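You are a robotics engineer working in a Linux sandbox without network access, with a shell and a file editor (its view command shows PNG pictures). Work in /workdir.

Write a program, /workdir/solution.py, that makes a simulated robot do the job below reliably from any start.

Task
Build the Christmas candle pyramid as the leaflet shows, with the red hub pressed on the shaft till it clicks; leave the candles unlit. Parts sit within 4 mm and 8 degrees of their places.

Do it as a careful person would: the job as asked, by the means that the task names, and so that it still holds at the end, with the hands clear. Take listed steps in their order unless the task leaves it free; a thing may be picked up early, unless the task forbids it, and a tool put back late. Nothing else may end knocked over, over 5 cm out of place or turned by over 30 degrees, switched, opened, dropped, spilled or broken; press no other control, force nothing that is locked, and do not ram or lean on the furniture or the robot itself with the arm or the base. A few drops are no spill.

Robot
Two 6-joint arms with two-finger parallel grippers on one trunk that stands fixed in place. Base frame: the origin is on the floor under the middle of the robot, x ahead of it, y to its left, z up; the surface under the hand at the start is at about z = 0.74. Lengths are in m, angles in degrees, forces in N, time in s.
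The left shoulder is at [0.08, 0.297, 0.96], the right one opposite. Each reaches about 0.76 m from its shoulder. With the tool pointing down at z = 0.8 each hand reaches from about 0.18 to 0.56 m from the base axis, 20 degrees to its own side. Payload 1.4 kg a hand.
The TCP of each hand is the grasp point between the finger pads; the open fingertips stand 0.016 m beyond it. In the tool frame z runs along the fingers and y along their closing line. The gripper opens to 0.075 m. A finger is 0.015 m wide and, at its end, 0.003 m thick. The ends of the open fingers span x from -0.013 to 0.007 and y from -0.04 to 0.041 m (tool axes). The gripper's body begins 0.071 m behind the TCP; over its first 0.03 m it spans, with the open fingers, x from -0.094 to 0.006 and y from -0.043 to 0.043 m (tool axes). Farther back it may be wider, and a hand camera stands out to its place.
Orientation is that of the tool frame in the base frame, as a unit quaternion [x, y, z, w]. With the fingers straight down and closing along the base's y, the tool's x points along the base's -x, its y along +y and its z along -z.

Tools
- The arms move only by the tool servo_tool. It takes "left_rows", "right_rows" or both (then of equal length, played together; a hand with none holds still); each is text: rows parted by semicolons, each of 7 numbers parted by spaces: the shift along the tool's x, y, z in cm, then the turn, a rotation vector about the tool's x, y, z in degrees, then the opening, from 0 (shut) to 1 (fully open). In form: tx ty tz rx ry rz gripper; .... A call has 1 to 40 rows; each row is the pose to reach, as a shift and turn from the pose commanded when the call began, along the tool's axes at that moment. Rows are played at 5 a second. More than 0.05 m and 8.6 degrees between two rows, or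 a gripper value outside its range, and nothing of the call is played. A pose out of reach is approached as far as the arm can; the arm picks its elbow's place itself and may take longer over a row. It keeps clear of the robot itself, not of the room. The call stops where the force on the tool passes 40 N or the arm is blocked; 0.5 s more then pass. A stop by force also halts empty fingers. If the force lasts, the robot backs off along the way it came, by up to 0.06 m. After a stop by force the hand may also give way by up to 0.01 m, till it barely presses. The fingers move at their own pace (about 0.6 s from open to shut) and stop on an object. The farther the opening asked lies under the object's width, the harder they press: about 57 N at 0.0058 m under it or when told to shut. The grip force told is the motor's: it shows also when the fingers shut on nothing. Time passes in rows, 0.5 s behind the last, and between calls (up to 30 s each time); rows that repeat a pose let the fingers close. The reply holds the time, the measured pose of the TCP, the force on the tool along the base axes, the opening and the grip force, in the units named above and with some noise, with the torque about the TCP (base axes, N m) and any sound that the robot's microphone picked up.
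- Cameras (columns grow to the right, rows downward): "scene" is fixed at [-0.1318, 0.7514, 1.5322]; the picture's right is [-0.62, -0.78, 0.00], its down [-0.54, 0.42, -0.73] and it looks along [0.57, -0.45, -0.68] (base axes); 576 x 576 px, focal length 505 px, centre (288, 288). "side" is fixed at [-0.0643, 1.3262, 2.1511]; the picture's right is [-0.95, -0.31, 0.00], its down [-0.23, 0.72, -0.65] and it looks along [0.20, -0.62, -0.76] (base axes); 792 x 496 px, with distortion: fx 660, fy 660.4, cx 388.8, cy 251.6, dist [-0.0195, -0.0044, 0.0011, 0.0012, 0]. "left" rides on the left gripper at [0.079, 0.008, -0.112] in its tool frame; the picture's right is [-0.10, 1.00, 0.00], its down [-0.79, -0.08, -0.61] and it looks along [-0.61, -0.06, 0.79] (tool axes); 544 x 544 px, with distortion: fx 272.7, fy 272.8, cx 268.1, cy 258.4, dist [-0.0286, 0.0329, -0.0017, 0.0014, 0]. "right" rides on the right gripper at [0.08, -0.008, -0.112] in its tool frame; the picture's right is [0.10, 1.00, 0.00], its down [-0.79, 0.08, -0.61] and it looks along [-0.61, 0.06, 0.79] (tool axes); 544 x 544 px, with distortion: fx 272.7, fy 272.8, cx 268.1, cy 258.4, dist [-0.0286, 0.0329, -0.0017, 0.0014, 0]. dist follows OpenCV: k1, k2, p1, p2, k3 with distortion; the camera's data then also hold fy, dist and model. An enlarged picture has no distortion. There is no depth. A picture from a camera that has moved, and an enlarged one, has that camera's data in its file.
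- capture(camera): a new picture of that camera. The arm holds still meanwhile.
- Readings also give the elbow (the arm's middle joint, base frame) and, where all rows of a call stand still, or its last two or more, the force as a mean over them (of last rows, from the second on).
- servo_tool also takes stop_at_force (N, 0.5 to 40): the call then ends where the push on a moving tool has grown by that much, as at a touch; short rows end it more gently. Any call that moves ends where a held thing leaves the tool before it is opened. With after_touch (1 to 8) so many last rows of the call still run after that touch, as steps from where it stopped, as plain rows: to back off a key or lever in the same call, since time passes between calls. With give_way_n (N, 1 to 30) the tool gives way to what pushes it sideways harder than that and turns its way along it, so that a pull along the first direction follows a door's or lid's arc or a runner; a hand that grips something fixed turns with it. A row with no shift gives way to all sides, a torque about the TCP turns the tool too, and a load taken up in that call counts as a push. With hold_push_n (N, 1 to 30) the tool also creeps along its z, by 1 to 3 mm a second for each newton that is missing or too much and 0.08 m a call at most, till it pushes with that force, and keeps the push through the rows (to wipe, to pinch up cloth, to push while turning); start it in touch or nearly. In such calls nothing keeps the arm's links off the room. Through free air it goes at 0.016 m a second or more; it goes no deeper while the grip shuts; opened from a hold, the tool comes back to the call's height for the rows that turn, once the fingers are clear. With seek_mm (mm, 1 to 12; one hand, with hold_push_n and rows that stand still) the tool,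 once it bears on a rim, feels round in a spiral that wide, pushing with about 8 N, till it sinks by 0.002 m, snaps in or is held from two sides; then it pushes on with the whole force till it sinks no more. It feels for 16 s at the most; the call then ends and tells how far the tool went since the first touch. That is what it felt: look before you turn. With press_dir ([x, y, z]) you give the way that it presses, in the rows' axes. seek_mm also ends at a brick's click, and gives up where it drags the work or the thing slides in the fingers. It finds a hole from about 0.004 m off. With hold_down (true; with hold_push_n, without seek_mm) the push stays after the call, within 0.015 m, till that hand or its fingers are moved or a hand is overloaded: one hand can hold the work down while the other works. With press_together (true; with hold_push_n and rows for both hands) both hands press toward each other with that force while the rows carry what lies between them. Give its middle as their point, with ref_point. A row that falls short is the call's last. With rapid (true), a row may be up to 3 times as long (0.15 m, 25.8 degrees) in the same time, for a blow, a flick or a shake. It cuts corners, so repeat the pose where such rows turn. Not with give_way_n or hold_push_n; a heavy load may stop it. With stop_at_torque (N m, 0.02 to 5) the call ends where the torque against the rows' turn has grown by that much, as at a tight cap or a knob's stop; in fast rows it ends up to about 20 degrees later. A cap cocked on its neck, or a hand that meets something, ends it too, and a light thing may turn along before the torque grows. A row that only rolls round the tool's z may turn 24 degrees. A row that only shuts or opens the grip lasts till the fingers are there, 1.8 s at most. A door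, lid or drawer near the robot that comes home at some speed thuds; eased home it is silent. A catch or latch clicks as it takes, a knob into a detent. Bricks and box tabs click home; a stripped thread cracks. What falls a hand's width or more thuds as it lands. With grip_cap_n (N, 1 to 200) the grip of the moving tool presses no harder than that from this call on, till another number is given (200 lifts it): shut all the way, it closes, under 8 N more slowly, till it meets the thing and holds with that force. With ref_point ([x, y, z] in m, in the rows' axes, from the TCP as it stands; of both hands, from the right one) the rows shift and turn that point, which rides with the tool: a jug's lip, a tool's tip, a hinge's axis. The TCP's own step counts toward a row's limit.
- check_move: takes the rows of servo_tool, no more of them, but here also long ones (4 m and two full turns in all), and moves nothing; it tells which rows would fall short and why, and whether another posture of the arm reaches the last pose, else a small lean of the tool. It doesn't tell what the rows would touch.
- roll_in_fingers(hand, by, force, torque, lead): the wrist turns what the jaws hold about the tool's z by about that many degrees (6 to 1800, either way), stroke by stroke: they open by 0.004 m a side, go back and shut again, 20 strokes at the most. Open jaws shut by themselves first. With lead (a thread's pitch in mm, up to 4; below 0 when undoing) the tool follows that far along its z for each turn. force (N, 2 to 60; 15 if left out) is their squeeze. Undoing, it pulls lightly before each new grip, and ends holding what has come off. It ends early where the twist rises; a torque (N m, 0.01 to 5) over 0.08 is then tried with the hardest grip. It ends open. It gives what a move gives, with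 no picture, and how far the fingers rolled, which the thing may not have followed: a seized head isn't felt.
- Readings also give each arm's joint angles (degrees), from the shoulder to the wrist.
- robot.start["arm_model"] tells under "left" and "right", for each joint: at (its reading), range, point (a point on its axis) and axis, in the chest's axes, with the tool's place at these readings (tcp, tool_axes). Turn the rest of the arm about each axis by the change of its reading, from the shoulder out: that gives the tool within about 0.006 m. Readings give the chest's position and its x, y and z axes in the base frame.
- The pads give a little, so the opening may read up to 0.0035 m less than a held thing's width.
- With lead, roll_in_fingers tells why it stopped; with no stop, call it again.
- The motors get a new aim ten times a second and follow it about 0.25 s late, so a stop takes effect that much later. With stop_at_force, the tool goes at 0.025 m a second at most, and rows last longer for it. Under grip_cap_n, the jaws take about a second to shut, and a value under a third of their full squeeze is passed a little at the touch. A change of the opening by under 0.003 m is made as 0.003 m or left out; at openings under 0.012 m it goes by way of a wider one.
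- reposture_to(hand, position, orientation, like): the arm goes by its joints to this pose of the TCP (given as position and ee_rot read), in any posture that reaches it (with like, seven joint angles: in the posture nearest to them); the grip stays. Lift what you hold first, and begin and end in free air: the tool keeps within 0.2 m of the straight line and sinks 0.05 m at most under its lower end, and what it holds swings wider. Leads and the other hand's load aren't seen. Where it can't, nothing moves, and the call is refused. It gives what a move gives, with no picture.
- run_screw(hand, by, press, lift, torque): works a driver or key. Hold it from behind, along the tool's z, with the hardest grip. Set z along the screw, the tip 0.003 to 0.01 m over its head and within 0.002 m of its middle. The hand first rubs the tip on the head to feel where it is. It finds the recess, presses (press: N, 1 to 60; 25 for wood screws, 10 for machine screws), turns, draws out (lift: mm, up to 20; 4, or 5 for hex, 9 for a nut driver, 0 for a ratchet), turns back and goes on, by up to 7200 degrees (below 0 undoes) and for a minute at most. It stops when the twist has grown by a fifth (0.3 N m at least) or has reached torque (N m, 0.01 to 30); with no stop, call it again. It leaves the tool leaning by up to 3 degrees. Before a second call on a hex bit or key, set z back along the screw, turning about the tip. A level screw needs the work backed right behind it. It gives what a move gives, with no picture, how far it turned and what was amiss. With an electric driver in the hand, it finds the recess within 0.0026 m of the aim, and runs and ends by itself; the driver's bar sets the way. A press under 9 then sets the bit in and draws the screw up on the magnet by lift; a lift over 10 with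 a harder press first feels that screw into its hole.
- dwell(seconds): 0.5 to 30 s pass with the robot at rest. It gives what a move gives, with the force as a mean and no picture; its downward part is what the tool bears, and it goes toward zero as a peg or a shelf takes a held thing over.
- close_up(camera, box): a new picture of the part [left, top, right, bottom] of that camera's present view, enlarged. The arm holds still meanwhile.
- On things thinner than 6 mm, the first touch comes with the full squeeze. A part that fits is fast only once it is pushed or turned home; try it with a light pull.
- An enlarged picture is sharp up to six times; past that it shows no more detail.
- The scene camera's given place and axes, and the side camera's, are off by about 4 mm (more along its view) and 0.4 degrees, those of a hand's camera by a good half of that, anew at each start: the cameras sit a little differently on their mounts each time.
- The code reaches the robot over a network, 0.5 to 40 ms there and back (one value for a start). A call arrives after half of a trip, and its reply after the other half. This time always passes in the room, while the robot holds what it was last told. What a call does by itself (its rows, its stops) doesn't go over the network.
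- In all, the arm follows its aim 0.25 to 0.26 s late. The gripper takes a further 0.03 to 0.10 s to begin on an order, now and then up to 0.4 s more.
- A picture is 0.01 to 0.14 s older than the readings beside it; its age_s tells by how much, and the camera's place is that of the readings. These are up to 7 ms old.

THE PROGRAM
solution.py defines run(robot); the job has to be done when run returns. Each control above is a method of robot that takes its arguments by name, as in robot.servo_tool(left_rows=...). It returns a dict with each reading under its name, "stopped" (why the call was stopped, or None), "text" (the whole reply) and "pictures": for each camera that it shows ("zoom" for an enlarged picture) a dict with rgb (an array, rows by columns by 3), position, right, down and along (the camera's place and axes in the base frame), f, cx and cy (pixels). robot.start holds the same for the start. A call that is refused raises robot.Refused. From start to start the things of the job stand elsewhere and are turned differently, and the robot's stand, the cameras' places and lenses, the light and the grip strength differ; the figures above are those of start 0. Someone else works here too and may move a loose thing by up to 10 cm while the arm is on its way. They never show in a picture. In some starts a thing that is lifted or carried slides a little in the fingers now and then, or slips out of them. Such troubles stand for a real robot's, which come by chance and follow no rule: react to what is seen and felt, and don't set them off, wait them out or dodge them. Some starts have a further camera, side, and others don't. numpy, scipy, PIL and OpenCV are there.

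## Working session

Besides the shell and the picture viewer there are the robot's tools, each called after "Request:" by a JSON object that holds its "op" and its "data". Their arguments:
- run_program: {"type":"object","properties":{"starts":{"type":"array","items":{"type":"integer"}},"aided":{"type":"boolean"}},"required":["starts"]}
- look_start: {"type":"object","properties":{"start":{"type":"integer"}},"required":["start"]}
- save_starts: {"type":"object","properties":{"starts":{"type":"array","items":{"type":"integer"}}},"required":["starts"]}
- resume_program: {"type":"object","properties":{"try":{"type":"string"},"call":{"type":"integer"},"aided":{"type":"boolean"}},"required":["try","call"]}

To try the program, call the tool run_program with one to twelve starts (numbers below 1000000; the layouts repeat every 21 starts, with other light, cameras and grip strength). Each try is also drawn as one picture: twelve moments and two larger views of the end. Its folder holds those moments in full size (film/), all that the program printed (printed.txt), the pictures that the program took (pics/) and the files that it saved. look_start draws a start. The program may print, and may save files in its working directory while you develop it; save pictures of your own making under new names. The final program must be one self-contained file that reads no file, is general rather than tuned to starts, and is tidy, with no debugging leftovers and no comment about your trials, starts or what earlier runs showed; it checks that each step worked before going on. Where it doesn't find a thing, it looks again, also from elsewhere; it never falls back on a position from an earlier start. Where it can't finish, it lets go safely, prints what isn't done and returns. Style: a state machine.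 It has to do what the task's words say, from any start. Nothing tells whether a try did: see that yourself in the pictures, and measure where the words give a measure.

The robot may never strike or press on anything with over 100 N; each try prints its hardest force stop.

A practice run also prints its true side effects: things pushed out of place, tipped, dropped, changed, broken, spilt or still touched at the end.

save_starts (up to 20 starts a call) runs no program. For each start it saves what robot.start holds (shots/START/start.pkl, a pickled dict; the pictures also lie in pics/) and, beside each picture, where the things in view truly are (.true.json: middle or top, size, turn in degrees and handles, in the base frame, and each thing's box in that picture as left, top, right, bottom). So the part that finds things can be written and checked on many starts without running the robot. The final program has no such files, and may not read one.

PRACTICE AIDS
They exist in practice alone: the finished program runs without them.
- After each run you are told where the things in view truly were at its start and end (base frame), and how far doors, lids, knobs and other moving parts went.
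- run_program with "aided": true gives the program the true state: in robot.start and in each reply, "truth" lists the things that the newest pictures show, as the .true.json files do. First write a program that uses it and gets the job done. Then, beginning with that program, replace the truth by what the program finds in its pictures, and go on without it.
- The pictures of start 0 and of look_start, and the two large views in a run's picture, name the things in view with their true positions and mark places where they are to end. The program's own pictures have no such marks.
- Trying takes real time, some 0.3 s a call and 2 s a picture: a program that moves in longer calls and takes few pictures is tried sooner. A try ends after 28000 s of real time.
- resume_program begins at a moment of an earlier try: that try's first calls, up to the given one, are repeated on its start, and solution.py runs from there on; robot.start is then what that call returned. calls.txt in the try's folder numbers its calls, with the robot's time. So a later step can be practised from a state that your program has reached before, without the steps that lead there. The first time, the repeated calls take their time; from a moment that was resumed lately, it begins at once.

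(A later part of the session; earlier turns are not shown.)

```bash
cd /workdir && cat src/i_grips.py
```

```text
# ---------------------------------------------------------------------------------------------
# Choosing grips: which hand takes a part how, and whether it has to be handed over on the way.
# Scores are lengths, about the room that a grip leaves; 0 or less means that it won't do.
# ---------------------------------------------------------------------------------------------

BACK_OFF = 35 * MM
TAKE_GAP, LEAVE_GAP = 16 * MM, 9 * MM
GOOD = 4.5 * MM
MOST_PUSH = 30
SCORE = operator.attrgetter('score')
Grip = collections.namedtuple('Grip', 'arm G width opening score index')
Route = collections.namedtuple('Route', 'score thing grips posture turn')
NO_ROUTE = Route(0, None, [], None, 0)


def softened(scores):
    """Keeps poor scores in their order and above 0."""
    return 0.7 * MM * np.logaddexp(0, scores / (0.7 * MM))


def rate(space, T, openings, lift, watch=None, least=1.5 * MM):
    """Scores hand poses by reach and clearance, there, backed off and lifted. The camera should see watch."""
    arm = space.arm
    q, room = arm.angles(np.array([T, T @ pose((0, 0, -BACK_OFF)), shifted(T, EZ * lift)]))
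    room, lean = room.min(0), np.arccos(np.clip(-T[:, 2, 2], -1, 1))
    fine = room > 0.04
    if watch is not None:
        seen = apply(inv(T @ arm.camera.local), watch)
        fine &= (np.abs(seen[:, :2]) < 0.8 * seen[:, 2:]).all(1)
    clear = np.where(fine, 9 * MM, least)
    for opening, stage in itertools.product(np.unique(openings[fine]), q):
        i = np.flatnonzero((openings == opening) & (clear > least))
        clear[i] = np.minimum(clear[i], space.clearance(stage[i], opening))
    comfort = 4 * np.minimum(room / 0.25, 1) - 5 * np.maximum(lean - 45 * DEG, 0) - 2 * np.abs(q[0, :, 4]) ** 2
    return np.where(clear > least, softened(clear + comfort * MM), 0)


def both(a, b):
    return np.where(np.minimum(a, b) > 0, np.minimum(a, b) * 0.8 + (a + b) * 0.1, 0)


def less(scores, costs):
    return np.where(scores > 0, softened(scores - costs), 0)


def buried(world, thing):
    """Whether lifting the thing would lift another."""
    skins = [apply(other.T, other.shape.skin) for other in world.things if other is not thing and other not in thing.chain()]
    points = apply(inv(shifted(thing.T, np.outer((10, 18, 26), EZ) * MM)), np.vstack(skins))
    return thing.shape.distance(points).min() < -0.5 * MM


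def grip_of(arm, kind, scores, i, gap=TAKE_GAP):
    return Grip(arm, kind.grasps[i], kind.widths[i], kind.widths[i] + gap, scores[i], i)


class Meetings:
    """Finds postures in which one hand can take a thing from the other."""

    def __init__(self, world, thing):
        self.world, self.thing = world, thing
        self.spaces = {arm: world.space(arm, [thing], alone=True) for arm in world.arms}
        self.offers = {}
        for arm in world.arms:
            side = np.sign(arm.root[1])
            axes = tool_axes(*(grid.ravel() * DEG for grid in np.meshgrid(
                -side * np.arange(-30, 121, 30), np.arange(0, 101, 20), np.arange(-120, 121, 30))))
            nearest = max(0.34, inv(arm.stand)[0, 3] - 0.19)
            spots = vec(*itertools.product((nearest, nearest + 0.07), (-0.06, 0.06), (0.85, 0.92, 0.99)))
            T = (arm.stand @ pose(spots[:, None], axes)).reshape(-1, 4, 4)
            q, room = arm.angles(T)
            self.offers[arm] = T[room > 0.15], q[room > 0.15], room[room > 0.15]

    def apart(self, a, b):
        """The gap between the hands, the second on its way in; none if a camera comes near the other hand's body."""
        points = hand_points(a.arm, a.width + LEAVE_GAP, 'skin')
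        ways = [inv(b.G @ pose((0, 0, -b_back))) @ a.G @ pose((0, 0, -a_back))
                for a_back, b_back in ((0, 0), (0.015, 0), (0, 0.015), (BACK_OFF, 0), (0, BACK_OFF))]
        points = apply(np.float32(ways), np.float32(points))
        palm, stalk = np.cumsum([len(solid.shape.skin) for solid in a.arm.solids()[:2]])
        cameras = (b.arm.hand.shape.distance(points[:, palm:stalk]),
                   b.arm.stalk.shape.distance(points[:, :stalk] - np.float32(b.arm.stalk.local[:3, 3])))
        return hand_distance(b.arm, points, b.opening).min() * (min(map(np.min, cameras)) > FAR - MM)

    def find(self, a, b):
        """The score and the posture of the giver, for the giver's grip a and the taker's b."""
        a = a._replace(G=self.thing.kind.squared(a.G, a.width))
        apart = self.apart(a, b)
        if apart < 5 * MM:
            return 0, None
        T, q, room = self.offers[a.arm]
        taker = T @ inv(a.G) @ b.G
        r, other_room = b.arm.angles(np.array([taker, taker @ pose((0, 0, -BACK_OFF))]))
        room = np.minimum(room, other_room.min(0))
        merit = np.minimum(room, 0.3) - 0.1 * (q[:, 4] ** 2 + r[0, :, 4] ** 2) - 0.5 * T[:, 2, 3] - 0.05 * (T[:, 2, 2] + taker[:, 2, 2])
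        order = np.argsort(-merit)
        order = order[room[order] > 0.1][:36]
        for i in np.array_split(order, 3) if len(order) else ():
            clear = np.min([
                self.spaces[a.arm].clearance(q[i], a.width + LEAVE_GAP, (self.thing.shape, inv(a.G))),
                self.spaces[b.arm].clearance(r[0, i], b.opening),
                self.spaces[b.arm].clearance(r[1, i], b.opening),
                *arms_apart(hull(a.arm, q[i], a.width + LEAVE_GAP), hull(b.arm, r[:, i], b.opening)) - 3 * MM], 0)
            if (clear > 13 * MM).any():
                best = i[np.argmax(clear > 13 * MM)]
                return min(apart - 2 * MM, 9 * MM) + 4 * MM * min(room[best] / 0.25, 1), q[best]
        return 0, None


class Router:
    """Finds the grips that bring one of some like things into one of some seats.
    The seats come round to the hand if the pivot, which carries them, is first turned.
    In a tight place the fingers open less, and may graze what lies beside the thing."""

    def __init__(self, world, things, seats, pivot, earlier, tight=False):
        self.gap, self.least = (LEAVE_GAP, -1.5 * MM) if tight else (TAKE_GAP, 1.5 * MM)
        self.earlier = [grip.index for grip in earlier.grips if grip.index is not None]
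        self.world, self.things, self.seats, self.pivot = world, things, seats, pivot
        self.kind, self.holder = things[0].kind, world.holder(things[0])
        self.taking, self.leaving = functools.cache(self.taking), functools.cache(self.leaving)

    def taking(self, arm, thing):
        """A score for each of the kind's grasps, to pick the thing up. Askew ones would jam it in a slot."""
        kind, space = self.kind, self.world.space(arm, [thing], alone=True)
        scores = rate(space, thing.T @ kind.grasps, kind.widths + self.gap, 25 * MM, least=self.least)
        return scores * (kind.square | (thing.T[2, 2] < 0.97) | (thing.T[2, 3] < 4 * MM))

    def after(self, turn, arm, skip):
        """The room for a hand, and the poses of the seats, once the pivot has been turned."""
        before = self.pivot.local
        self.pivot.local = before @ pose(rotation=rz(turn))
        space, places = self.world.space(arm, skip, alone=True), [seat.T for seat in self.seats]
        self.pivot.local = before
        return space, places

    def spoils(self, route):
        """Whether a route's turn would get in the way of its first grip."""
        grip = route.grips[0]
        space = self.after(route.turn, grip.arm, [route.thing])[0]
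        return rate(space, route.thing.T @ grip.G[None], vec(grip.opening), 25 * MM, least=-1.5 * MM)[0] < 0.9 * route.score

    def placing(self, arm, G, widths, turn):
        """Scores for grasps at each of the seats. A paddle that is held by its blade can't be pushed in."""
        space, places = self.after(turn, arm, self.things if len(self.things) == 1 else [])
        scores = np.array([rate(space, T @ G, widths + LEAVE_GAP, seat.depth + seat.rise, T[:3, 3]) for seat, T in zip(self.seats, places)])
        return less(scores * ~self.kind.by_blade(widths), (1.5 + abs(turn)) * MM if turn else 0)

    def leaving(self, arm, turn):
        """A score for each of the kind's grasps, to put the thing into the best of the seats."""
        kind = self.kind
        scores = self.placing(arm, kind.squared(kind.grasps, kind.widths), kind.widths, turn).max(0)
        alike = scores.reshape(-1, len(kind.likes), len(kind.spins) // len(kind.likes))
        return np.broadcast_to(alike.max(1, keepdims=True), alike.shape).ravel()

    def seating(self, turn):
        """For the thing in the hand: the best score, its seat and the hand's pose there."""
        G = self.kind.likes @ inv(self.holder.held.local)
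        scores = self.placing(self.holder, G, np.full(len(G), self.holder.width), turn)
        k, i = np.unravel_index((scores * self.world.rng.uniform(0.97, 1, scores.shape)).argmax(), scores.shape)
        return scores[k, i], self.seats[k], self.seats[k].T @ G[i]

    def direct(self, turns):
        """The best route in one hand."""
        if self.holder:
            return max((Route(self.seating(turn)[0], self.holder.held, [], None, turn) for turn in turns), key=SCORE)
        best = NO_ROUTE
        for arm, thing, turn in itertools.product(self.world.arms, self.things, turns):
            if self.taking(arm, thing).any():
                scores = less(both(self.taking(arm, thing), self.leaving(arm, turn)), self.kind.costs)
                i = (scores * self.world.rng.uniform(0.95 if not thing.failures else 0.6, 1, len(scores))).argmax()
                best = max(best, Route(scores[i], thing, [grip_of(arm, self.kind, scores, i, self.gap)], None, turn), key=SCORE)
        return best

    def sample(self, arm, scores, count, gap=TAKE_GAP):
        """The grips of the earlier route and some varied others, the better ones the likelier."""
        scores = less(scores, self.kind.costs)
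        lots = scores / (1.5 * MM) + self.world.rng.gumbel(size=len(scores)) + 99 * np.isin(np.arange(len(scores)), self.earlier)
        order = np.argsort(-lots)
        return [grip_of(arm, self.kind, scores, i, gap) for i in order[scores[order] > 0][:count]]

    def passing(self, passes, turns):
        """The best route with so many passes from hand to hand. Its posture is the giver's at the first."""
        world, kind, holder, best = self.world, self.kind, self.holder, NO_ROUTE
        for thing, first in itertools.product(self.things, [holder] if holder else world.arms):
            if best.score > GOOD or not (holder or self.taking(first, thing).any()):
                continue
            meetings, last = Meetings(world, thing), world.other(first) if passes % 2 else first
            ends = np.array([self.leaving(last, turn) for turn in turns])
            givers = ([Grip(first, inv(thing.local), first.width, None, 13 * MM, None)] if holder else
                      self.sample(first, self.taking(first, thing), 12, self.gap))
            takers = self.sample(last, ends.max(0) * kind.square, (300 if passes == 1 else 30) if holder else 16)
            middles = self.sample(world.other(first), 13 * MM * kind.square, 150)
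            known = {}
            for chain in sorted(itertools.product(givers, *[middles] * (passes - 1), takers), key=lambda chain: -min(map(SCORE, chain))):
                score = min(map(SCORE, chain))
                if best.score and score <= best.score + 0.7 * MM:
                    break
                for a, b in zip(chain, chain[1:]):
                    if score > best.score:
                        if (id(a), id(b)) not in known:
                            known[id(a), id(b)] = meetings.find(a, b)
                        score = min(score, known[id(a), id(b)][0])
                if score > best.score:
                    best = Route(score, thing, chain, known[id(chain[0]), id(chain[1])][1], turns[ends[:, chain[-1].index].argmax()])
        return best

    def best(self, turns, good):
        """The simplest route that is good enough, or else the best, unless a simpler one is about as good."""
        best = NO_ROUTE
        for passes, some in itertools.product((0, 1, 2), ([0.0], [0.0] + turns)[:1 + bool(turns)]):
            if best.score < max(good - passes * MM, 1e-6):
                route = self.passing(passes, some) if passes else self.direct(some)
                best = route if route.score > 1.25 * best.score else best
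        return best


def steering(carrier, turn, shift):
    """The motion that turns a carrier about its upright axis and shifts it."""
    return shifted(turned(pose(), rz(turn), carrier.T[:3, 3]), shift)


def stroke(world, handles, carrier, turn, shift):
    """The handle and the grip on it that take a free hand farthest through such a motion, and the share that they do."""
    best = (0, 0, None, None)
    count = math.ceil(max(abs(turn) / SPIN, norm(shift) / (10 * MM)))
    for handle, arm in itertools.product(handles, [arm for arm in world.arms if not arm.held]):
        if best[:2] > (1, GOOD):
            break
        kind = handle.kind
        T, costs = handle.T @ kind.grasps, 2 * kind.costs
        scores = rate(world.space(arm, [handle], alone=True), T, kind.widths + TAKE_GAP, 0) * kind.square
        space = world.space(arm, world.riders(carrier), alone=True)
        for k in range(1, count + 1):
            i = np.flatnonzero(scores > 3 * MM)
            if len(i):
                moved = steering(carrier, turn * k / count, shift * k / count) @ T[i]
                scores[i] = np.minimum(scores[i], rate(space, moved, kind.widths[i] + LEAVE_GAP, 0))
                j = np.argmax(np.where(scores > 3 * MM, scores * world.rng.uniform(0.9, 1, len(scores)) - costs, -1))
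                if scores[j] > 3 * MM and (k / count, scores[j] - costs[j]) > best[:2]:
                    best = k / count, scores[j] - costs[j], handle, grip_of(arm, kind, scores, j)
    return best[2], best[3], best[0]


def pressing_grip(world, thing):
    """The grip on a thing's best hold in which a push down bends the soft wrist least."""
    kind, best = thing.kind, (0, None)
    for arm in world.arms:
        T = thing.T @ kind.grasps
        scores = rate(world.space(arm, [thing], alone=True), T, kind.widths + TAKE_GAP, 0)
        for i in np.flatnonzero((scores > 0) & (kind.widths == kind.widths[0])):
            q = arm.angles(T[i])[0]
            lead = arm.lead(q, -EZ * MOST_PUSH)
            if arm.angles(arm.pose_at(q + lead))[1] > 0:
                merit = softened(scores[i]) ** 0.3 / (norm(lead[3:]) + 4 * DEG)
                best = max(best, (merit, grip_of(arm, kind, scores, i)), key=operator.itemgetter(0))
    return best[1]


def resting_pose(world, arm):
    """A pose of the hand in which the held thing lies as low as it can, just above a free spot of the tray,
    and would roll along the table rather than off it."""
    thing, space = arm.held, world.space(arm, alone=True)
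    axes = tool_axes(*(grid.ravel() * DEG for grid in np.meshgrid(np.arange(-90, 91, 30), np.arange(-15, 76, 10), np.arange(-90, 91, 45))))
    turns = pose(rotation=axes) @ thing.local
    lowest, middle = apply(turns, thing.shape.corners)[..., 2].min(1), apply(turns, thing.shape.centre)
    spots = vec(*itertools.product(np.arange(-160, 41, 25), np.arange(-320, 321, 32), [2])) * MM
    openness = np.minimum(norm(spots[:, None, :2] - thinned(space.cloud, 10 * MM)[:, :2]).min(1) - thing.shape.radius, 40 * MM)
    spots, openness = (column[np.argsort(-openness)[:60]] for column in (spots, openness))
    T = pose(spots[:, None] - with_z(middle[:, :2], 0) - np.outer(lowest, EZ), axes).reshape(-1, 4, 4)
    q, room = arm.angles(np.array([T, shifted(T, EZ * 20 * MM), T @ pose((0, 0, -BACK_OFF))]))
    rolling = 12 * MM * np.abs(turns[:, 1, 2]) + 0.1 * np.abs(spots[:, :1] + 60 * MM)
    cost = (middle[:, 2] - lowest - 0.3 * openness[:, None] + rolling).ravel() + 5 * MM * T[:, 2, 2] + 2 * MM / np.maximum(room.min(0), 1e-3)
    order = np.argsort(cost)
    for some in np.array_split(order[room.min(0)[order] > 0.05][:3000], 100):
        some = some[space.clearance(q[0, some], arm.width + LEAVE_GAP) > 2 * MM]
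        some = some[space.clearance(q[1, some], arm.width, arm.load()) > 12 * MM]
        if len(some):
            return T[some[0]]
    raise NoWay('no free spot on the tray')
```

```bash
cd /workdir && cat src/j_hands.py
```

```text
# ---------------------------------------------------------------------------------------------
# Handling: each step is aimed and checked through the hands' cameras.
# ---------------------------------------------------------------------------------------------

HOVER = 5 * MM
STUCK = 11.5


class Lost(Exception):
    """A thing is not where it was believed to be."""

    def __init__(self, thing):
        super().__init__('the %s is not where it was' % thing.kind.name)
        self.thing = thing


def resting(scale):
    """How a thing may slide and turn on what it lies on."""
    return spread(vec(1, 1, 0.2) * scale, vec(0.15, 0.15, 1) * scale)


def in_hand(thing, scale):
    """How a thing may shift and swing between the pads, in the tool's axes."""
    lever = np.eye(6)
    lever[:3, 3:] = np.cross(thing.local[:3, 3], np.eye(3))
    return lever @ spread(vec(2, 0.5, 2) * scale, vec(1.5, 4, 1.5) * scale) @ lever.T


def play(thing, scale):
    """How a thing may have moved, and each of the parts that carry it."""
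    noises = {}
    for part in thing.chain():
        if isinstance(part, Thing):
            if part.parent is None:
                noises[part] = resting(scale) if part.kind.holds else spread(vec(1, 1, 0) * scale, vec(0, 0, 0.6) * scale)
            elif isinstance(part.parent, Thing):
                noises[part] = spread(vec(0.3, 0.3, 0.15) * scale, vec(0.6, 0.6, 2) * scale)
            else:
                noises[part] = in_hand(part, scale / 2)
    return noises


def stirred(T, radius, count):
    """Poses on a level spiral out from T, and T again."""
    return [shifted(T, polar(radius * math.sqrt(k / count), k * 1.1)) for k in range(count + 1)] + [T]


class Hands:
    def __init__(self, world):
        self.world = world

    def sight(self, eyes, things, scale, reaches, spot=None, wide=2, least=0.42):
        """Measures things, and what carries them, in enlarged pictures of a spot from each of the eyes and whole
        ones from so many of them. Where they fit badly, it searches wider. Raises Lost for one that isn't there."""
        spot = spot or (things[0].middle, things[0].shape.radius * 1.15 + 5 * MM)
        views = [arm.snap() for arm in eyes[:wide]] + [arm.snap(*spot) for arm in eyes]

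        def attempt(scale, reaches):
            fit = self.world.match(eyes, views, {part: noise for thing in things for part, noise in play(thing, scale).items()}, reaches)
            shares = [share * (count >= 20) if count >= 40 or thing is things[0] else 1
                      for thing in things for share, count in [fit.support(thing)]]
            return min(shares), things[np.argmin(shares)], fit

        share, weakest, fit = attempt(scale, reaches)
        if share < 0.62:
            wider = attempt(7, (20, 12, 6, *reaches[-2:]))
            if wider[0] > max(share + 0.12, 0.55):
                share, weakest, fit = wider
        if share < least:
            raise Lost(weakest)
        self.world.accept(fit)
        return views

    def face(self, thing, views):
        """Finds out which way the snowman faces, or which side of a paddle is up."""
        solids = [solid for solid in self.world.solids() if solid is not thing]
        if thing.kind.name == 'snowman':
            thing.facing = respin(thing, thing.facing + spin_scores(thing.T, thing.shape.spots, views, solids + [thing]))
            log('   facing', '%.1f' % thing.facing.max(), '%.1f' % thing.facing[12:-12].max(), 'yaw %.0f' % (yaw_of(thing.T) / DEG))
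        elif thing.shape.flat:
            own, twin = twins(Frame(thing.T, None, thing.shape))
            merits = [refine(frame, views, solids, 1, (4, 2, 1.2))[1] for frame in (own, twin)]
            log('   twin', np.array(merits))
            if merits[1] > merits[0] + 1:
                thing.local = thing.local @ inv(thing.T) @ twin.T

    def study(self, thing):
        """Looks at the snowman from one side after another till it is clear which way it faces."""
        for k in range(4):
            if thing.facing[0] - max(thing.facing[12:-12].max(), 0) > 4:
                break
            toward = -thing.T[:3, 0] - 0.5 * EZ + self.world.rng.normal(0, 0.2 * k, 3)
            self.face(thing, self.sight([self.world.go_to_see(thing, toward)], [thing], 1, (8, 4, 2, 1.2)))

    def examine(self, thing):
        """Whether a close look, from one side or another, shows a thing about where it is believed to be."""
        inward = unit(thing.chain()[-1].middle - thing.middle + 5 * MM * EX) * (1, 1, 0)
        for k in range(4):
            with contextlib.suppress(Lost, NoWay):
                arm = self.world.go_to_see(thing, inward + vec(0.5, 0, -0.8) + self.world.rng.normal(0, 0.3 * k, 3))
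                self.face(thing, self.sight([arm], [thing], 2, (7, 4, 2, 1.2), least=0.5))
                if thing.kind.name == 'snowman':
                    self.study(thing)
                return True
        return False

    def close_on(self, thing, grip):
        """Goes to just behind the grip's pose, aims, goes in and shuts the fingers.
        Where there is little room, or a finger lands on something, it aims again from close by."""
        arm, near = grip.arm, 12 * MM
        self.world.travel(arm, arm.angles(thing.T @ grip.G @ pose((0, 0, -BACK_OFF)))[0], grip.opening)
        self.sight([arm], [thing], 2, (9, 5, 2.5, 1.2))
        arm.glide(thing.T @ grip.G @ pose((0, 0, -near)), 10 * MM)
        back, landings = near * (not thing.kind.holds or grip.opening < grip.width + TAKE_GAP - MM), 0
        for patience in itertools.count():
            if patience > 10 or landings > 2:
                raise Blocked('the fingers do not get round the %s' % thing.kind.name)
            goal = grip.G @ pose((0, 0, -back))
            arm.hover(thing.T @ goal)
            self.sight([arm], [thing], 0.5, (4, 2, 1.2), least=0.3)
            miss = gap(arm.hand.T, thing.T @ goal)[:3] @ arm.hand.T[:3, :3]
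            log('   grasp', 'near' if back else 'miss', miss * 1000, arm.force)
            aimed = (np.abs(miss) < vec(2.2, 1.5, 2.2) * MM * (1 + patience / 6)).all()
            landed = miss[2] > 4 * MM and not back
            if aimed and not back:
                break
            if aimed or landed:
                back, arm.droop, landings = near - back, arm.droop * aimed, landings + landed
        arm.set_grip(0)
        log('   width', arm.width * 1000, grip.width * 1000)
        if not -5 * MM < arm.width - grip.width < 6 * MM:
            arm.set_grip(grip.opening)
            raise Lost(thing)

    def hold(self, arm, thing):
        thing.attach(arm.hand, spread(0.5, 0.5))
        thing.local = inv(thing.kind.squared(inv(thing.local), arm.width))
        arm.held, thing.seat, thing.facing = thing, None, thing.facing * 0.6

    def open(self, arm):
        arm.held = None
        arm.set_grip(arm.width + LEAVE_GAP + 2 * MM)

    def ways_out(self, arm):
        """Poses a little way off, the freest first."""
        T = arm.hand.T
        ways = unit(vec(*filter(any, itertools.product((-1, 0, 1), repeat=3)))) @ T[:3, :3].T
        poses = shifted(T, ways * np.linspace(0.25, 1, 4)[:, None, None] * BACK_OFF)
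        q, room = arm.angles(poses)
        clear = self.world.space(arm).clearance(q, arm.width, arm.load()).reshape(room.shape)
        merit = 2 * clear.min(0) + clear[-1] + 10 * MM * ways @ (EZ if arm.held else -T[:3, 2]) + np.minimum(room[-1], 0)
        return poses[-1, np.argsort(-merit)[:5]]

    def withdraw(self, arm, T, speed):
        """Goes to a pose or, if that is out of reach, some other way into the open."""
        try:
            arm.glide(T, speed)
        except (NoWay, Short) as trouble:
            log('   withdraw', repr(trouble))
            for T in self.ways_out(arm):
                with contextlib.suppress(NoWay, Short):
                    arm.glide(T, speed)
                    return arm.settle()
            raise

    def back_off(self, arm):
        self.withdraw(arm, arm.hand.T @ pose((0, 0, -BACK_OFF)), 8 * MM)

    def lift(self, arm):
        """Raises the hand till what it holds is clear of all else."""
        T = shifted(arm.hand.T, np.outer((25, 35, 45, 55, 65), EZ) * MM)
        q, room = arm.angles(T)
        clear = self.world.space(arm).clearance(q, arm.width, arm.load())
        self.withdraw(arm, T[np.argmax((room > 0) & (clear > 2 * MM))], 6 * MM)

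    def glance(self, arm):
        """Measures the held thing with the hand's own camera, if the fingers leave enough of it in sight."""
        if arm.width < 2 * MM:
            raise Lost(arm.held)
        try:
            self.face(arm.held, self.sight([arm], [arm.held], 2, (7, 4, 2, 1.2), least=0.6))
        except Lost:
            arm.held.covariance = arm.held.covariance + in_hand(arm.held, 1)

    def take(self, thing, grip):
        arm = grip.arm
        self.world.park(self.world.other(arm))
        self.close_on(thing, grip)
        T = arm.hand.T
        self.hold(arm, thing)
        self.lift(arm)
        log('   lifted', arm.force)
        if arm.force[2] < -STUCK:
            arm.glide(T, 4 * MM)
            thing.unseat()
            self.open(arm)
            raise Blocked('the %s is stuck' % thing.kind.name)
        self.glance(arm)

    def hand_over(self, thing, grip, posture):
        world, taker = self.world, grip.arm
        giver = world.other(taker)
        world.park(taker)
        world.travel(giver, posture)
        self.glance(giver)
        self.close_on(thing, grip)
        self.hold(taker, thing)
        self.open(giver)
        self.back_off(giver)
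        self.glance(taker)
        world.park(giver)

    def measure(self, eyes, seat, scale, reaches, strain=0.0, wide=1):
        """How far the held thing is off a seat's axis and above its floor."""
        arm, thing = eyes[0], eyes[0].held
        spot = (seat.T[:3, 3] + EZ * seat.depth + thing.middle) / 2, max(50 * MM, 0.85 * thing.shape.radius)
        arm.strain = strain
        try:
            views = self.sight(eyes, [thing, seat.carrier], scale, reaches, spot, wide)
        finally:
            arm.strain = 0.0
        if wide > 1:
            self.face(thing, views)
        miss = seat.miss(thing)
        log('   at', (miss[:3] + EZ * seat.depth) * 1000, miss[3:] / DEG, 'short', arm.shortfall() * 1000, arm.force)
        return norm(miss[:2]), -miss[2]

    def insert(self, eyes, seat):
        """Lines the held thing up over a seat, feels for the hole and lowers the thing into it."""
        arm, thing = eyes[0], eyes[0].held

        def over(height):
            return shifted(seat.goal(thing), EZ * height) @ inv(thing.local)

        for attempt in range(8):
            for _ in range(3):
                arm.hover(over(seat.depth + HOVER))
                if self.measure(eyes, seat, 0.5, (4, 2, 1))[0] < 2.2 * MM:
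                    break
            arm.creep([over(seat.depth + MM)] + stirred(over(seat.depth - 3.5 * MM), min(1.5 + attempt / 2, 3) * MM, 6 + 2 * attempt))
            aside, height = self.measure(eyes, seat, 0.6, (4, 2, 1), 0.3)
            stalls = 0
            while height > seat.slack and stalls < 3:
                if height > seat.depth - 1.5 * MM and (aside > 1.1 * MM or stalls):
                    break
                before, push = height, 2 * stalls + 1.5 * (seat.slack < 2 * MM)
                arm.creep(stirred(over(max(height - (4 if stalls else 9) * MM, 0)), MM, 5), push)
                aside, height = self.measure(eyes, seat, 0.7, (5, 2.5, 1.2), push / 6)
                stalls += height > before - 1.5 * MM
            if height <= seat.slack:
                return
            arm.creep([shifted(arm.hand.T, EZ * (seat.depth + 2 * HOVER - height))])
        raise Blocked('it does not go in')

    def put(self, arm, seats, T):
        """Brings the held thing through some guides into the last of the seats, where the hand's pose will be T."""
        world, thing, seat = self.world, arm.held, seats[-1]
        world.park(world.other(arm))
        mouth = seats[0].T[:3, 3] + EZ * seats[0].depth
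        world.travel(arm, arm.angles(shifted(T, mouth + EZ * 15 * MM - seat.T[:3, 3]))[0])
        eyes = world.watch(arm, mouth + np.vstack([with_z(ring(12 * MM, 4), z * MM) for z in (2, 20)]), [thing])
        log('   eyes', len(eyes), [unit(mouth - eye.camera.T[:3, 3]) for eye in eyes], norm(mouth - eyes[-1].camera.T[:3, 3]))
        self.measure(eyes, seats[0], 2, (8, 4, 2, 1.2), wide=2)
        if norm(seats[0].miss(thing)[3:]) > 20 * DEG:
            return
        for stage in seats:
            self.insert(eyes, stage)
        arm.creep([arm.hand.T])
        thing.attach(seat.carrier, spread(0.8, 1.5))
        thing.seat, thing.facing = seat, thing.facing * 0.3
        self.open(arm)
        self.back_off(arm)
        self.face(thing, self.sight(eyes, [thing, seat.carrier], 1.5, (5, 2.5, 1.2)))
        log('   final', seat.miss(thing) / vec(MM, MM, MM, DEG, DEG, DEG), 'at', thing.local[:3, 3] * 1000)

    def press(self, thing, grip):
        """Presses a thing straight down, harder and harder, till it clicks."""
        arm = grip.arm
        self.world.park(self.world.other(arm))
        self.close_on(thing, grip)
        T, clicks = arm.hand.T, arm.clicks
        T = shifted(T, EZ * min(thing.seat.miss(thing)[2], 0))
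        log('   press', arm.side, 'lead', arm.lead(arm.q, -EZ * 25) / DEG, 'miss', thing.seat.miss(thing)[:3] * 1000)
        for push in np.linspace(0, MOST_PUSH, 11)[1:]:
            clicked = arm.clicks > clicks
            arm.creep([T, T], push)
            log('   push', push, 'defl', (arm.aim() - arm.reading) / DEG, 'force', arm.force, 'short', arm.shortfall() * 1000)
            if clicked or arm.clicks > clicks and arm.force[2] > 28:
                break
        arm.creep([T])
        self.open(arm)
        self.back_off(arm)
        self.sight([arm], [thing], 2, (7, 4, 2, 1.2))
        log('   pressed', thing.seat.miss(thing) / vec(MM, MM, MM, DEG, DEG, DEG), 'at', thing.local[:3, 3] * 1000, 'base', thing.chain()[-1].T[:3, 3] * 1000)

    def steer(self, handle, carrier, grip, turn, shift):
        """Turns and shifts a carrier by a handle: itself or a part that sits on it."""
        arm = grip.arm
        self.world.park(self.world.other(arm))
        self.close_on(handle, grip)
        start, parent = arm.hand.T, carrier.parent
        shares = np.linspace(0, 1, 2 + int(max(abs(turn) / (5 * DEG), norm(shift) / (5 * MM))))[1:]
        goals, lead = np.array([steering(carrier, turn * share, shift * share) @ start for share in shares]), np.zeros(3)
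        try:
            arm.follow(arm.angles(goals)[0], 8 * MM)
            for _ in range(3):
                lag = (goals[-1] - arm.hand.T)[:3, 3] * (1, 1, 0)
                log('   lag', lag * 1000, arm.force)
                if norm(lag) > 5 * MM and norm(lead + lag) < 40 * MM and arm.angles(shifted(goals[-1], lead + lag))[1] > 0:
                    lead = lead + lag
                    arm.glide(shifted(goals[-1], lead), 6 * MM)
            if lead.any():
                arm.creep([arm.hand.T])
        finally:
            motion = arm.hand.T @ inv(start)
            drift = (apply(motion, carrier.T[:3, 3]) - carrier.T[:3, 3]) * (1, 1, 0)
            T = steering(carrier, yaw_of(motion), drift * (parent is None)) @ carrier.T
            carrier.local = T if parent is None else inv(parent.T) @ T
        log('   steered', yaw_of(motion) / DEG, drift * 1000, arm.force)
        self.open(arm)
        self.back_off(arm)
        self.sight([arm], [handle], 3, (12, 7, 3.5, 1.5))

    # ----- after a trouble

    def get_free(self, trouble=None):
        """Finds out what the hands still hold. An empty one opens and backs off; then a full one rises."""
        world, stopped = self.world, isinstance(trouble, Stopped)
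        reply = world.arms[0].robot.dwell(seconds=1)
        for arm in world.arms:
            arm.take_in(reply)
            arm.droop, arm.command = np.zeros(3), arm.read_pose(reply) if stopped else arm.command
            if arm.held and (arm.width < 2 * MM or '(%s hand): the held thing left' % arm.side in str(trouble)):
                arm.held.lose()
                arm.held = None
        for arm in sorted(world.arms, key=lambda arm: bool(arm.held)):
            if not arm.held and not arm.grip:
                self.open(arm)
            with contextlib.suppress(NoWay, Short):
                if world.space(arm).clearance(arm.q, arm.width, arm.load()) < 6 * MM:
                    self.lift(arm) if arm.held else self.back_off(arm)
            if stopped:
                arm.settle()

    def regain(self, arm):
        """Finds the held thing, however it has slid between the pads. Returns whether it did."""
        world, thing, pads = self.world, arm.held, arm.hand.T[:3, 3]
        eyes = world.watch(arm, pads + with_z(ring(25 * MM, 4), -20 * MM), [thing])
        views = world.look(eyes, pads - EZ * 0.4 * thing.shape.radius, 1.6 * thing.shape.radius, (9, 5, 2.5))[0]
        frames = [Frame(T, None, thing.shape) for T in slid_poses(thing, views, world.rng)]
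        frame, share = best_fit(frames, views, [solid for solid in world.solids() if solid is not thing], 3, (9, 5, 2.5))
        log('   regain', '%.2f' % share, gap(thing.T, frame.T) / vec(MM, MM, MM, DEG, DEG, DEG))
        if share < 0.5:
            return False
        thing.local, thing.covariance, thing.facing = inv(arm.hand.T) @ frame.T, spread(1.5, 2), thing.facing * 0.3
        return True

    def lay_down(self, arm):
        world, thing = self.world, arm.held
        world.park(world.other(arm))
        T = resting_pose(world, arm)
        world.travel(arm, arm.angles(shifted(T, EZ * 20 * MM))[0])
        arm.glide(T, 4 * MM)
        thing.unseat()
        self.open(arm)
        self.back_off(arm)
```

```bash
cd /workdir && cat src/k_job.py
```

```text
# ---------------------------------------------------------------------------------------------
# The job as a state machine. Each state is a method that returns the next state.
# ---------------------------------------------------------------------------------------------

Step = collections.namedtuple('Step', 'name seats pivot')
MOST_STATES, MOST_TROUBLES, MOST_TROUBLES_IN_A_ROW = 700, 40, 9


class Job:
    def __init__(self, robot):
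        self.robot, self.world = robot, World(robot)
        self.hands = Hands(self.world)
        self.base, self.turntable, self.snowman, self.cross, self.hub = (
            self.world.named(name)[0] for name in ('base', 'turntable', 'snowman', 'cross', 'hub'))
        base, turntable = self.base, self.turntable

        def seats(carrier, radius, angles, z, *sizes):
            return [Seat(carrier, pose(polar(radius * MM, angle * DEG, z * MM), rz(angle * DEG)), *sizes) for angle in angles]

        self.steps = [Step('turntable', seats(base, 0, [0], 6, 12), None),
                      Step('snowman', seats(turntable, 35, [180], 16, 7), turntable),
                      Step('tree', seats(turntable, 35, [60, -60], 16, 7), turntable),
                      Step('pillar', seats(base, 73.5, [45, -45, 135, -135], 8, 10), None),
                      Step('cross', seats(base, 0, [0], 133, 12, 2, 56), None),
                      Step('candle', seats(base, 85, [0, 90, -90, 180], 6, 12), base),
                      Step('hub', seats(turntable, 0, [30], 165, 15, 6), turntable),
                      Step('paddle', seats(self.hub, 19, range(0, 360, 60), 7, 13), turntable)]
        self.step, self.route, self.trouble, self.motion = None, NO_ROUTE, None, None
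        self.clicked, self.shaken, self.twist, self.most_seated = False, False, 0.0, 0
        self.tries, self.troubles, self.surveys = collections.Counter(), 0, 0

    def run(self, state=None):
        state = state or self.survey
        for _ in range(MOST_STATES):
            log('==', state.__name__, 'call', self.robot.n, 'cpu %.0f' % time.process_time())
            try:
                state = state()
            except Exception as trouble:
                log('!! trouble', repr(trouble), '' if isinstance(trouble, (Blocked, Lost)) else __import__('traceback').format_exc())
                self.trouble, self.troubles, self.shaken = trouble, self.troubles + 1, self.shaken or not isinstance(trouble, NoWay)
                state = self.recover if self.troubles < MOST_TROUBLES and self.may('recover', MOST_TROUBLES_IN_A_ROW) else None
            if state is None:
                break
        self.finish()

    def may(self, what, most):
        """Counts a try at something since the last part was seated. Returns whether it is allowed."""
        self.tries[what] += 1
        return self.tries[what] <= most

    def free_seats(self, step):
        return [seat for seat in step.seats if not any(part.seat is seat for part in self.world.parts)]

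    # ----- finding the parts

    def survey(self):
        """Looks over the whole kit, checks what is known of each part and searches for the others."""
        world, views = self.world, []
        left, right = world.arms
        if not world.things:
            right.glide(right.stand @ pose((0.27, -0.22, 1.02), tool_axes(0, 0)), 30 * MM)
        for arm in world.arms:
            if arm.gain is None and arm is right:
                right.anchor = left.stand @ pose(right.root)
                right.moved_to(right.reading)
            if arm.gain is None:
                world.find_tray(arm)
            else:
                arm.forget()
            stations = [(spot + world.rng.normal(0, 0.015, 2) * bool(self.surveys), slant + world.rng.normal(0, 0.15, 2) * bool(self.surveys), spin)
                        for spot, slant, spin in STATIONS[arm.side]]
            taken = world.tour(arm, stations, 0.35)
            if len(taken) < len(stations):
                world.find_tray(arm)
                taken = world.tour(arm, stations, 0.35)
            views += taken
        unchecked = [thing for thing in world.things if not world.holder(thing)]
        for _ in range(4):
            for thing in sorted(unchecked, key=lambda thing: len(thing.chain())):
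                if all(part.known for part in thing.chain()):
                    unchecked.remove(thing)
                    self.check(thing, views)
            if len(world.things) < len(world.parts):
                self.search_seats(views)
            if len(world.things) < len(world.parts):
                world.find(views, *WHOLE_KIT)
        self.shaken = False
        self.surveys += 1
        return self.survey if len(world.things) < len(world.parts) and self.may('search', 1) else self.choose

    def check(self, thing, views):
        """What has been built is given up only after a closer look."""
        def sits():
            return not thing.seat or self.fixed(thing) or thing.seat.takes(thing, 1.3)

        if thing is self.turntable and thing.seat:
            self.world.find_turn(thing, views)
        shown = self.world.confirm(thing, thing.T, views, True)
        if not (shown and sits()) and (thing.seat or len(self.world.riders(thing)) > 1):
            shown = self.hands.examine(thing)
            log('   examined', thing.kind.name, shown, thing.seat and thing.seat.miss(thing) / vec(MM, MM, MM, DEG, DEG, DEG))
        if not shown:
            thing.lose()
        elif not sits():
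            thing.unseat()

    def fixed(self, thing):
        """Whether later parts sit on the thing, and so show that it sits well."""
        if thing.kind.name == 'pillar':
            return bool(self.cross.seat)
        return thing in (self.turntable, self.cross, self.hub) and self.clicked or len(self.world.riders(thing)) > 1

    def search_seats(self, views):
        """A part that has slipped from the fingers may have fallen into its place."""
        for step in self.steps:
            for seat in self.free_seats(step):
                part = next((part for part in self.world.named(step.name) if not part.known), None)
                if part and (seat.carrier.seat or seat.carrier is self.base and self.base.known):
                    if self.world.confirm(part, seat.T, views, False) and self.hands.examine(part) and seat.takes(part, 1.15):
                        part.attach(seat.carrier, part.covariance)
                        part.seat = seat

    # ----- the leaflet's steps

    def choose(self):
        """Takes up the first step that isn't done."""
        world, base = self.world, self.base
        seated = sum(bool(part.seat) for part in world.parts)
        if seated > self.most_seated:
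            self.most_seated, self.tries = seated, collections.Counter()
        if self.shaken:
            return self.survey
        self.step = next((step for step in self.steps if self.free_seats(step)), None)
        if self.hub.seat and not self.clicked:
            return self.press
        if self.step is None:
            return self.inspect
        if self.step.name not in ('hub', 'paddle') and not self.tries['turn'] and not world.loads() and base.known:
            if abs(self.twist) > 12 * DEG and self.may('turn back', 2):
                self.motion = base, -self.twist, np.zeros(3)
                return self.steer
            if base.T[0, 3] > 18 * MM and self.may('shift', 2):
                self.motion = base, 0.0, vec(0, np.clip(base.T[1, 3], -20 * MM, 20 * MM), 0) - base.T[:3, 3] * (1, 1, 0)
                return self.steer
        return self.plan

    def router(self, tight=False):
        """The seats at the back come first, as the parts in front would be in the way."""
        world, step = self.world, self.step
        things = [thing for thing in world.named(step.name) if thing.known and not thing.seat]
        if not things or not all(part.known for part in step.seats[0].carrier.chain()):
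            raise NoWay('not in sight: ' + ', '.join(part.kind.name for part in world.parts if not part.known))
        things = [thing for thing in things if world.holder(thing)] or [thing for thing in things if not buried(world, thing)] or things
        seats = self.free_seats(step)
        if step.name in ('pillar', 'tree'):
            farthest = max(seat.T[0, 3] for seat in seats)
            seats = [seat for seat in seats if seat.T[0, 3] > farthest - 40 * MM]
        return Router(world, things, seats[:1] if step.name == 'candle' else seats, step.pivot or self.base, self.route, tight)

    def plan(self):
        """Chooses how the next part gets to its seat. The longer that takes, the less it asks of a route."""
        world, step = self.world, self.step
        if step.name == 'snowman' and self.snowman.known:
            self.hands.study(self.snowman)
        t0 = time.time()  # dev
        span = 0 if not step.pivot else 90 if step.pivot is self.base else 45 if step.name == 'hub' else 180
        turns = [turn * DEG for turn in range(15 - span, span, 15) if turn]
        good = GOOD - max(self.tries['pass'] + self.tries['turn'] - 2, 0) * MM
        route = self.router().best(turns, good)
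        if route.score < 3 * MM and not world.loads():
            tight = self.router(tight=True).best(turns, good)
            route = tight if tight.score > 1.4 * route.score else route
        log('   route', step.name, '%.1f' % (route.score * 1000), [(g.arm.side, round(math.acos(-g.G[2, 2]) / DEG), np.round(apply(g.G, (-.003, 0, .006)) * 1000)) for g in route.grips], 'turn %.0f' % (route.turn / DEG), '%.1fs' % (time.time() - t0))
        if not route.score:
            raise NoWay('no grip brings the %s to its place' % step.name)
        self.route = route
        if route.turn and not (route.grips and (world.loads() or self.router().spoils(route))):
            self.tries['turn'] += 1
            self.motion = step.pivot, route.turn, np.zeros(3)
            return self.steer
        return self.take if not world.holder(route.thing) else self.hand_over if route.grips else self.put

    def steer(self):
        """Turns the rotor or the base, or shifts the base, stroke by stroke."""
        world = self.world
        carrier, turn, shift = self.motion
        handles = world.riders(self.hub) if carrier is self.turntable and self.clicked else [carrier]
        handle, grip, share = stroke(world, handles, carrier, turn, shift)
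        if not grip:
            raise NoWay('the %s cannot be moved' % carrier.kind.name)
        log('   stroke', carrier.kind.name, handle.kind.name, grip.arm.side, 'lean %.0f' % (math.acos(-grip.G[2, 2]) / DEG), 'at', grip.G[:3, 3] * 1000, '%.0f' % (turn / DEG), shift * 1000, 'share %.2f' % share, '%.1f' % (grip.score * 1000))
        before = carrier.T
        self.hands.steer(handle, carrier, grip, turn * share, shift * share)
        moved = gap(before, carrier.T)
        log('   moved', moved[:3] * 1000, moved[3:] / DEG)
        self.twist += moved[5] * (carrier is self.base)
        self.motion = carrier, turn and turn - moved[5], shift * (1 - share)
        more = abs(self.motion[1]) > 7 * DEG or share < 1 and np.any(shift)
        return self.steer if more and self.may('stroke', 12) else self.plan if world.loads() else self.choose

    def take(self):
        self.hands.take(self.route.thing, self.route.grips[0])
        return self.plan

    def hand_over(self):
        self.tries['pass'] += 1
        self.hands.hand_over(self.route.thing, self.route.grips[1], self.route.posture)
        return self.plan

    def put(self):
        """The cross slides down the shaft, over its shoulder, before it meets the pillars."""
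        thing, guides = self.route.thing, []
        arm = self.world.holder(thing)
        score, seat, T = self.router().seating(0.0)
        log('   put', arm.side, 'lean %.0f' % (math.acos(-T[2, 2]) / DEG), seat.T[:3, 3] * 1000, '%.1f' % (score * 1000))
        if thing is self.cross:
            axes = (inv(self.turntable.T) @ seat.T)[:3, :3]
            guides = [Seat(self.turntable, pose(EZ * z * MM, axes), 8, 5.5) for z in (172, 156)]
        clicks = arm.clicks
        self.hands.put(arm, guides + [seat], T)
        self.clicked |= thing is self.hub and arm.clicks > clicks
        return self.plan if arm.held else self.verify

    def verify(self):
        """A part that doesn't sit well is taken out and put in again."""
        thing = self.route.thing
        if thing is self.snowman:
            self.hands.study(thing)
        if not thing.seat.takes(thing) and not (thing is self.hub and self.clicked) and self.may('again', 4):
            thing.unseat()
        return self.choose

    def press(self):
        grip = pressing_grip(self.world, self.hub)
        if not grip or not self.may('press', 4):
            raise NoWay('the hub cannot be pressed home')
        clicks = grip.arm.clicks
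        try:
            self.hands.press(self.hub, grip)
        finally:
            self.clicked = grip.arm.clicks > clicks
        self.clicked |= self.tries['press'] > 1 and self.hub.seat.miss(self.hub)[2] > -0.7 * MM
        return self.choose

    def inspect(self):
        """Brings the snowman to the front and looks everything over once more."""
        turn = -yaw_of(self.turntable.local)
        if abs(turn) > 5 * DEG and self.may('front', 3):
            self.motion = self.turntable, turn, np.zeros(3)
            return self.steer
        return self.survey if self.may('inspect', 1) else None

    # ----- troubles and the end

    def recover(self):
        """Frees the hands. A part that is still in one is kept, unless it can't be made out or fails again and again."""
        self.hands.get_free(self.trouble)
        if self.route.thing:
            self.route.thing.failures += 1
        for arm in self.world.arms:
            if arm.held:
                if not self.hands.regain(arm) or not arm.held.failures % 4:
                    return self.lay_down
                if not isinstance(self.trouble, Lost) or self.trouble.thing is arm.held:
                    return self.plan
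        return self.survey

    def lay_down(self):
        self.hands.lay_down(next(arm for arm in self.world.arms if arm.held))
        return self.survey

    def finish(self):
        """Empties the hands, takes them away and tells what isn't done."""
        for arm in self.world.arms:
            if arm.held:
                    self.hands.lay_down(arm)
            for arm in self.world.arms:
                arm.held = None
            self.hands.get_free(self.trouble)
        for arm in self.world.arms:
                self.world.park(arm)
        undone = ['%s (%d)' % (step.name, len(self.free_seats(step))) for step in self.steps if self.free_seats(step)]
        undone += ['pressing the hub'] * (not self.clicked)
        print('Not done: %s. Last trouble: %s.' % (', '.join(undone), self.trouble) if undone else 'The pyramid is built.')


def run(robot):
    Job(robot).run()
```

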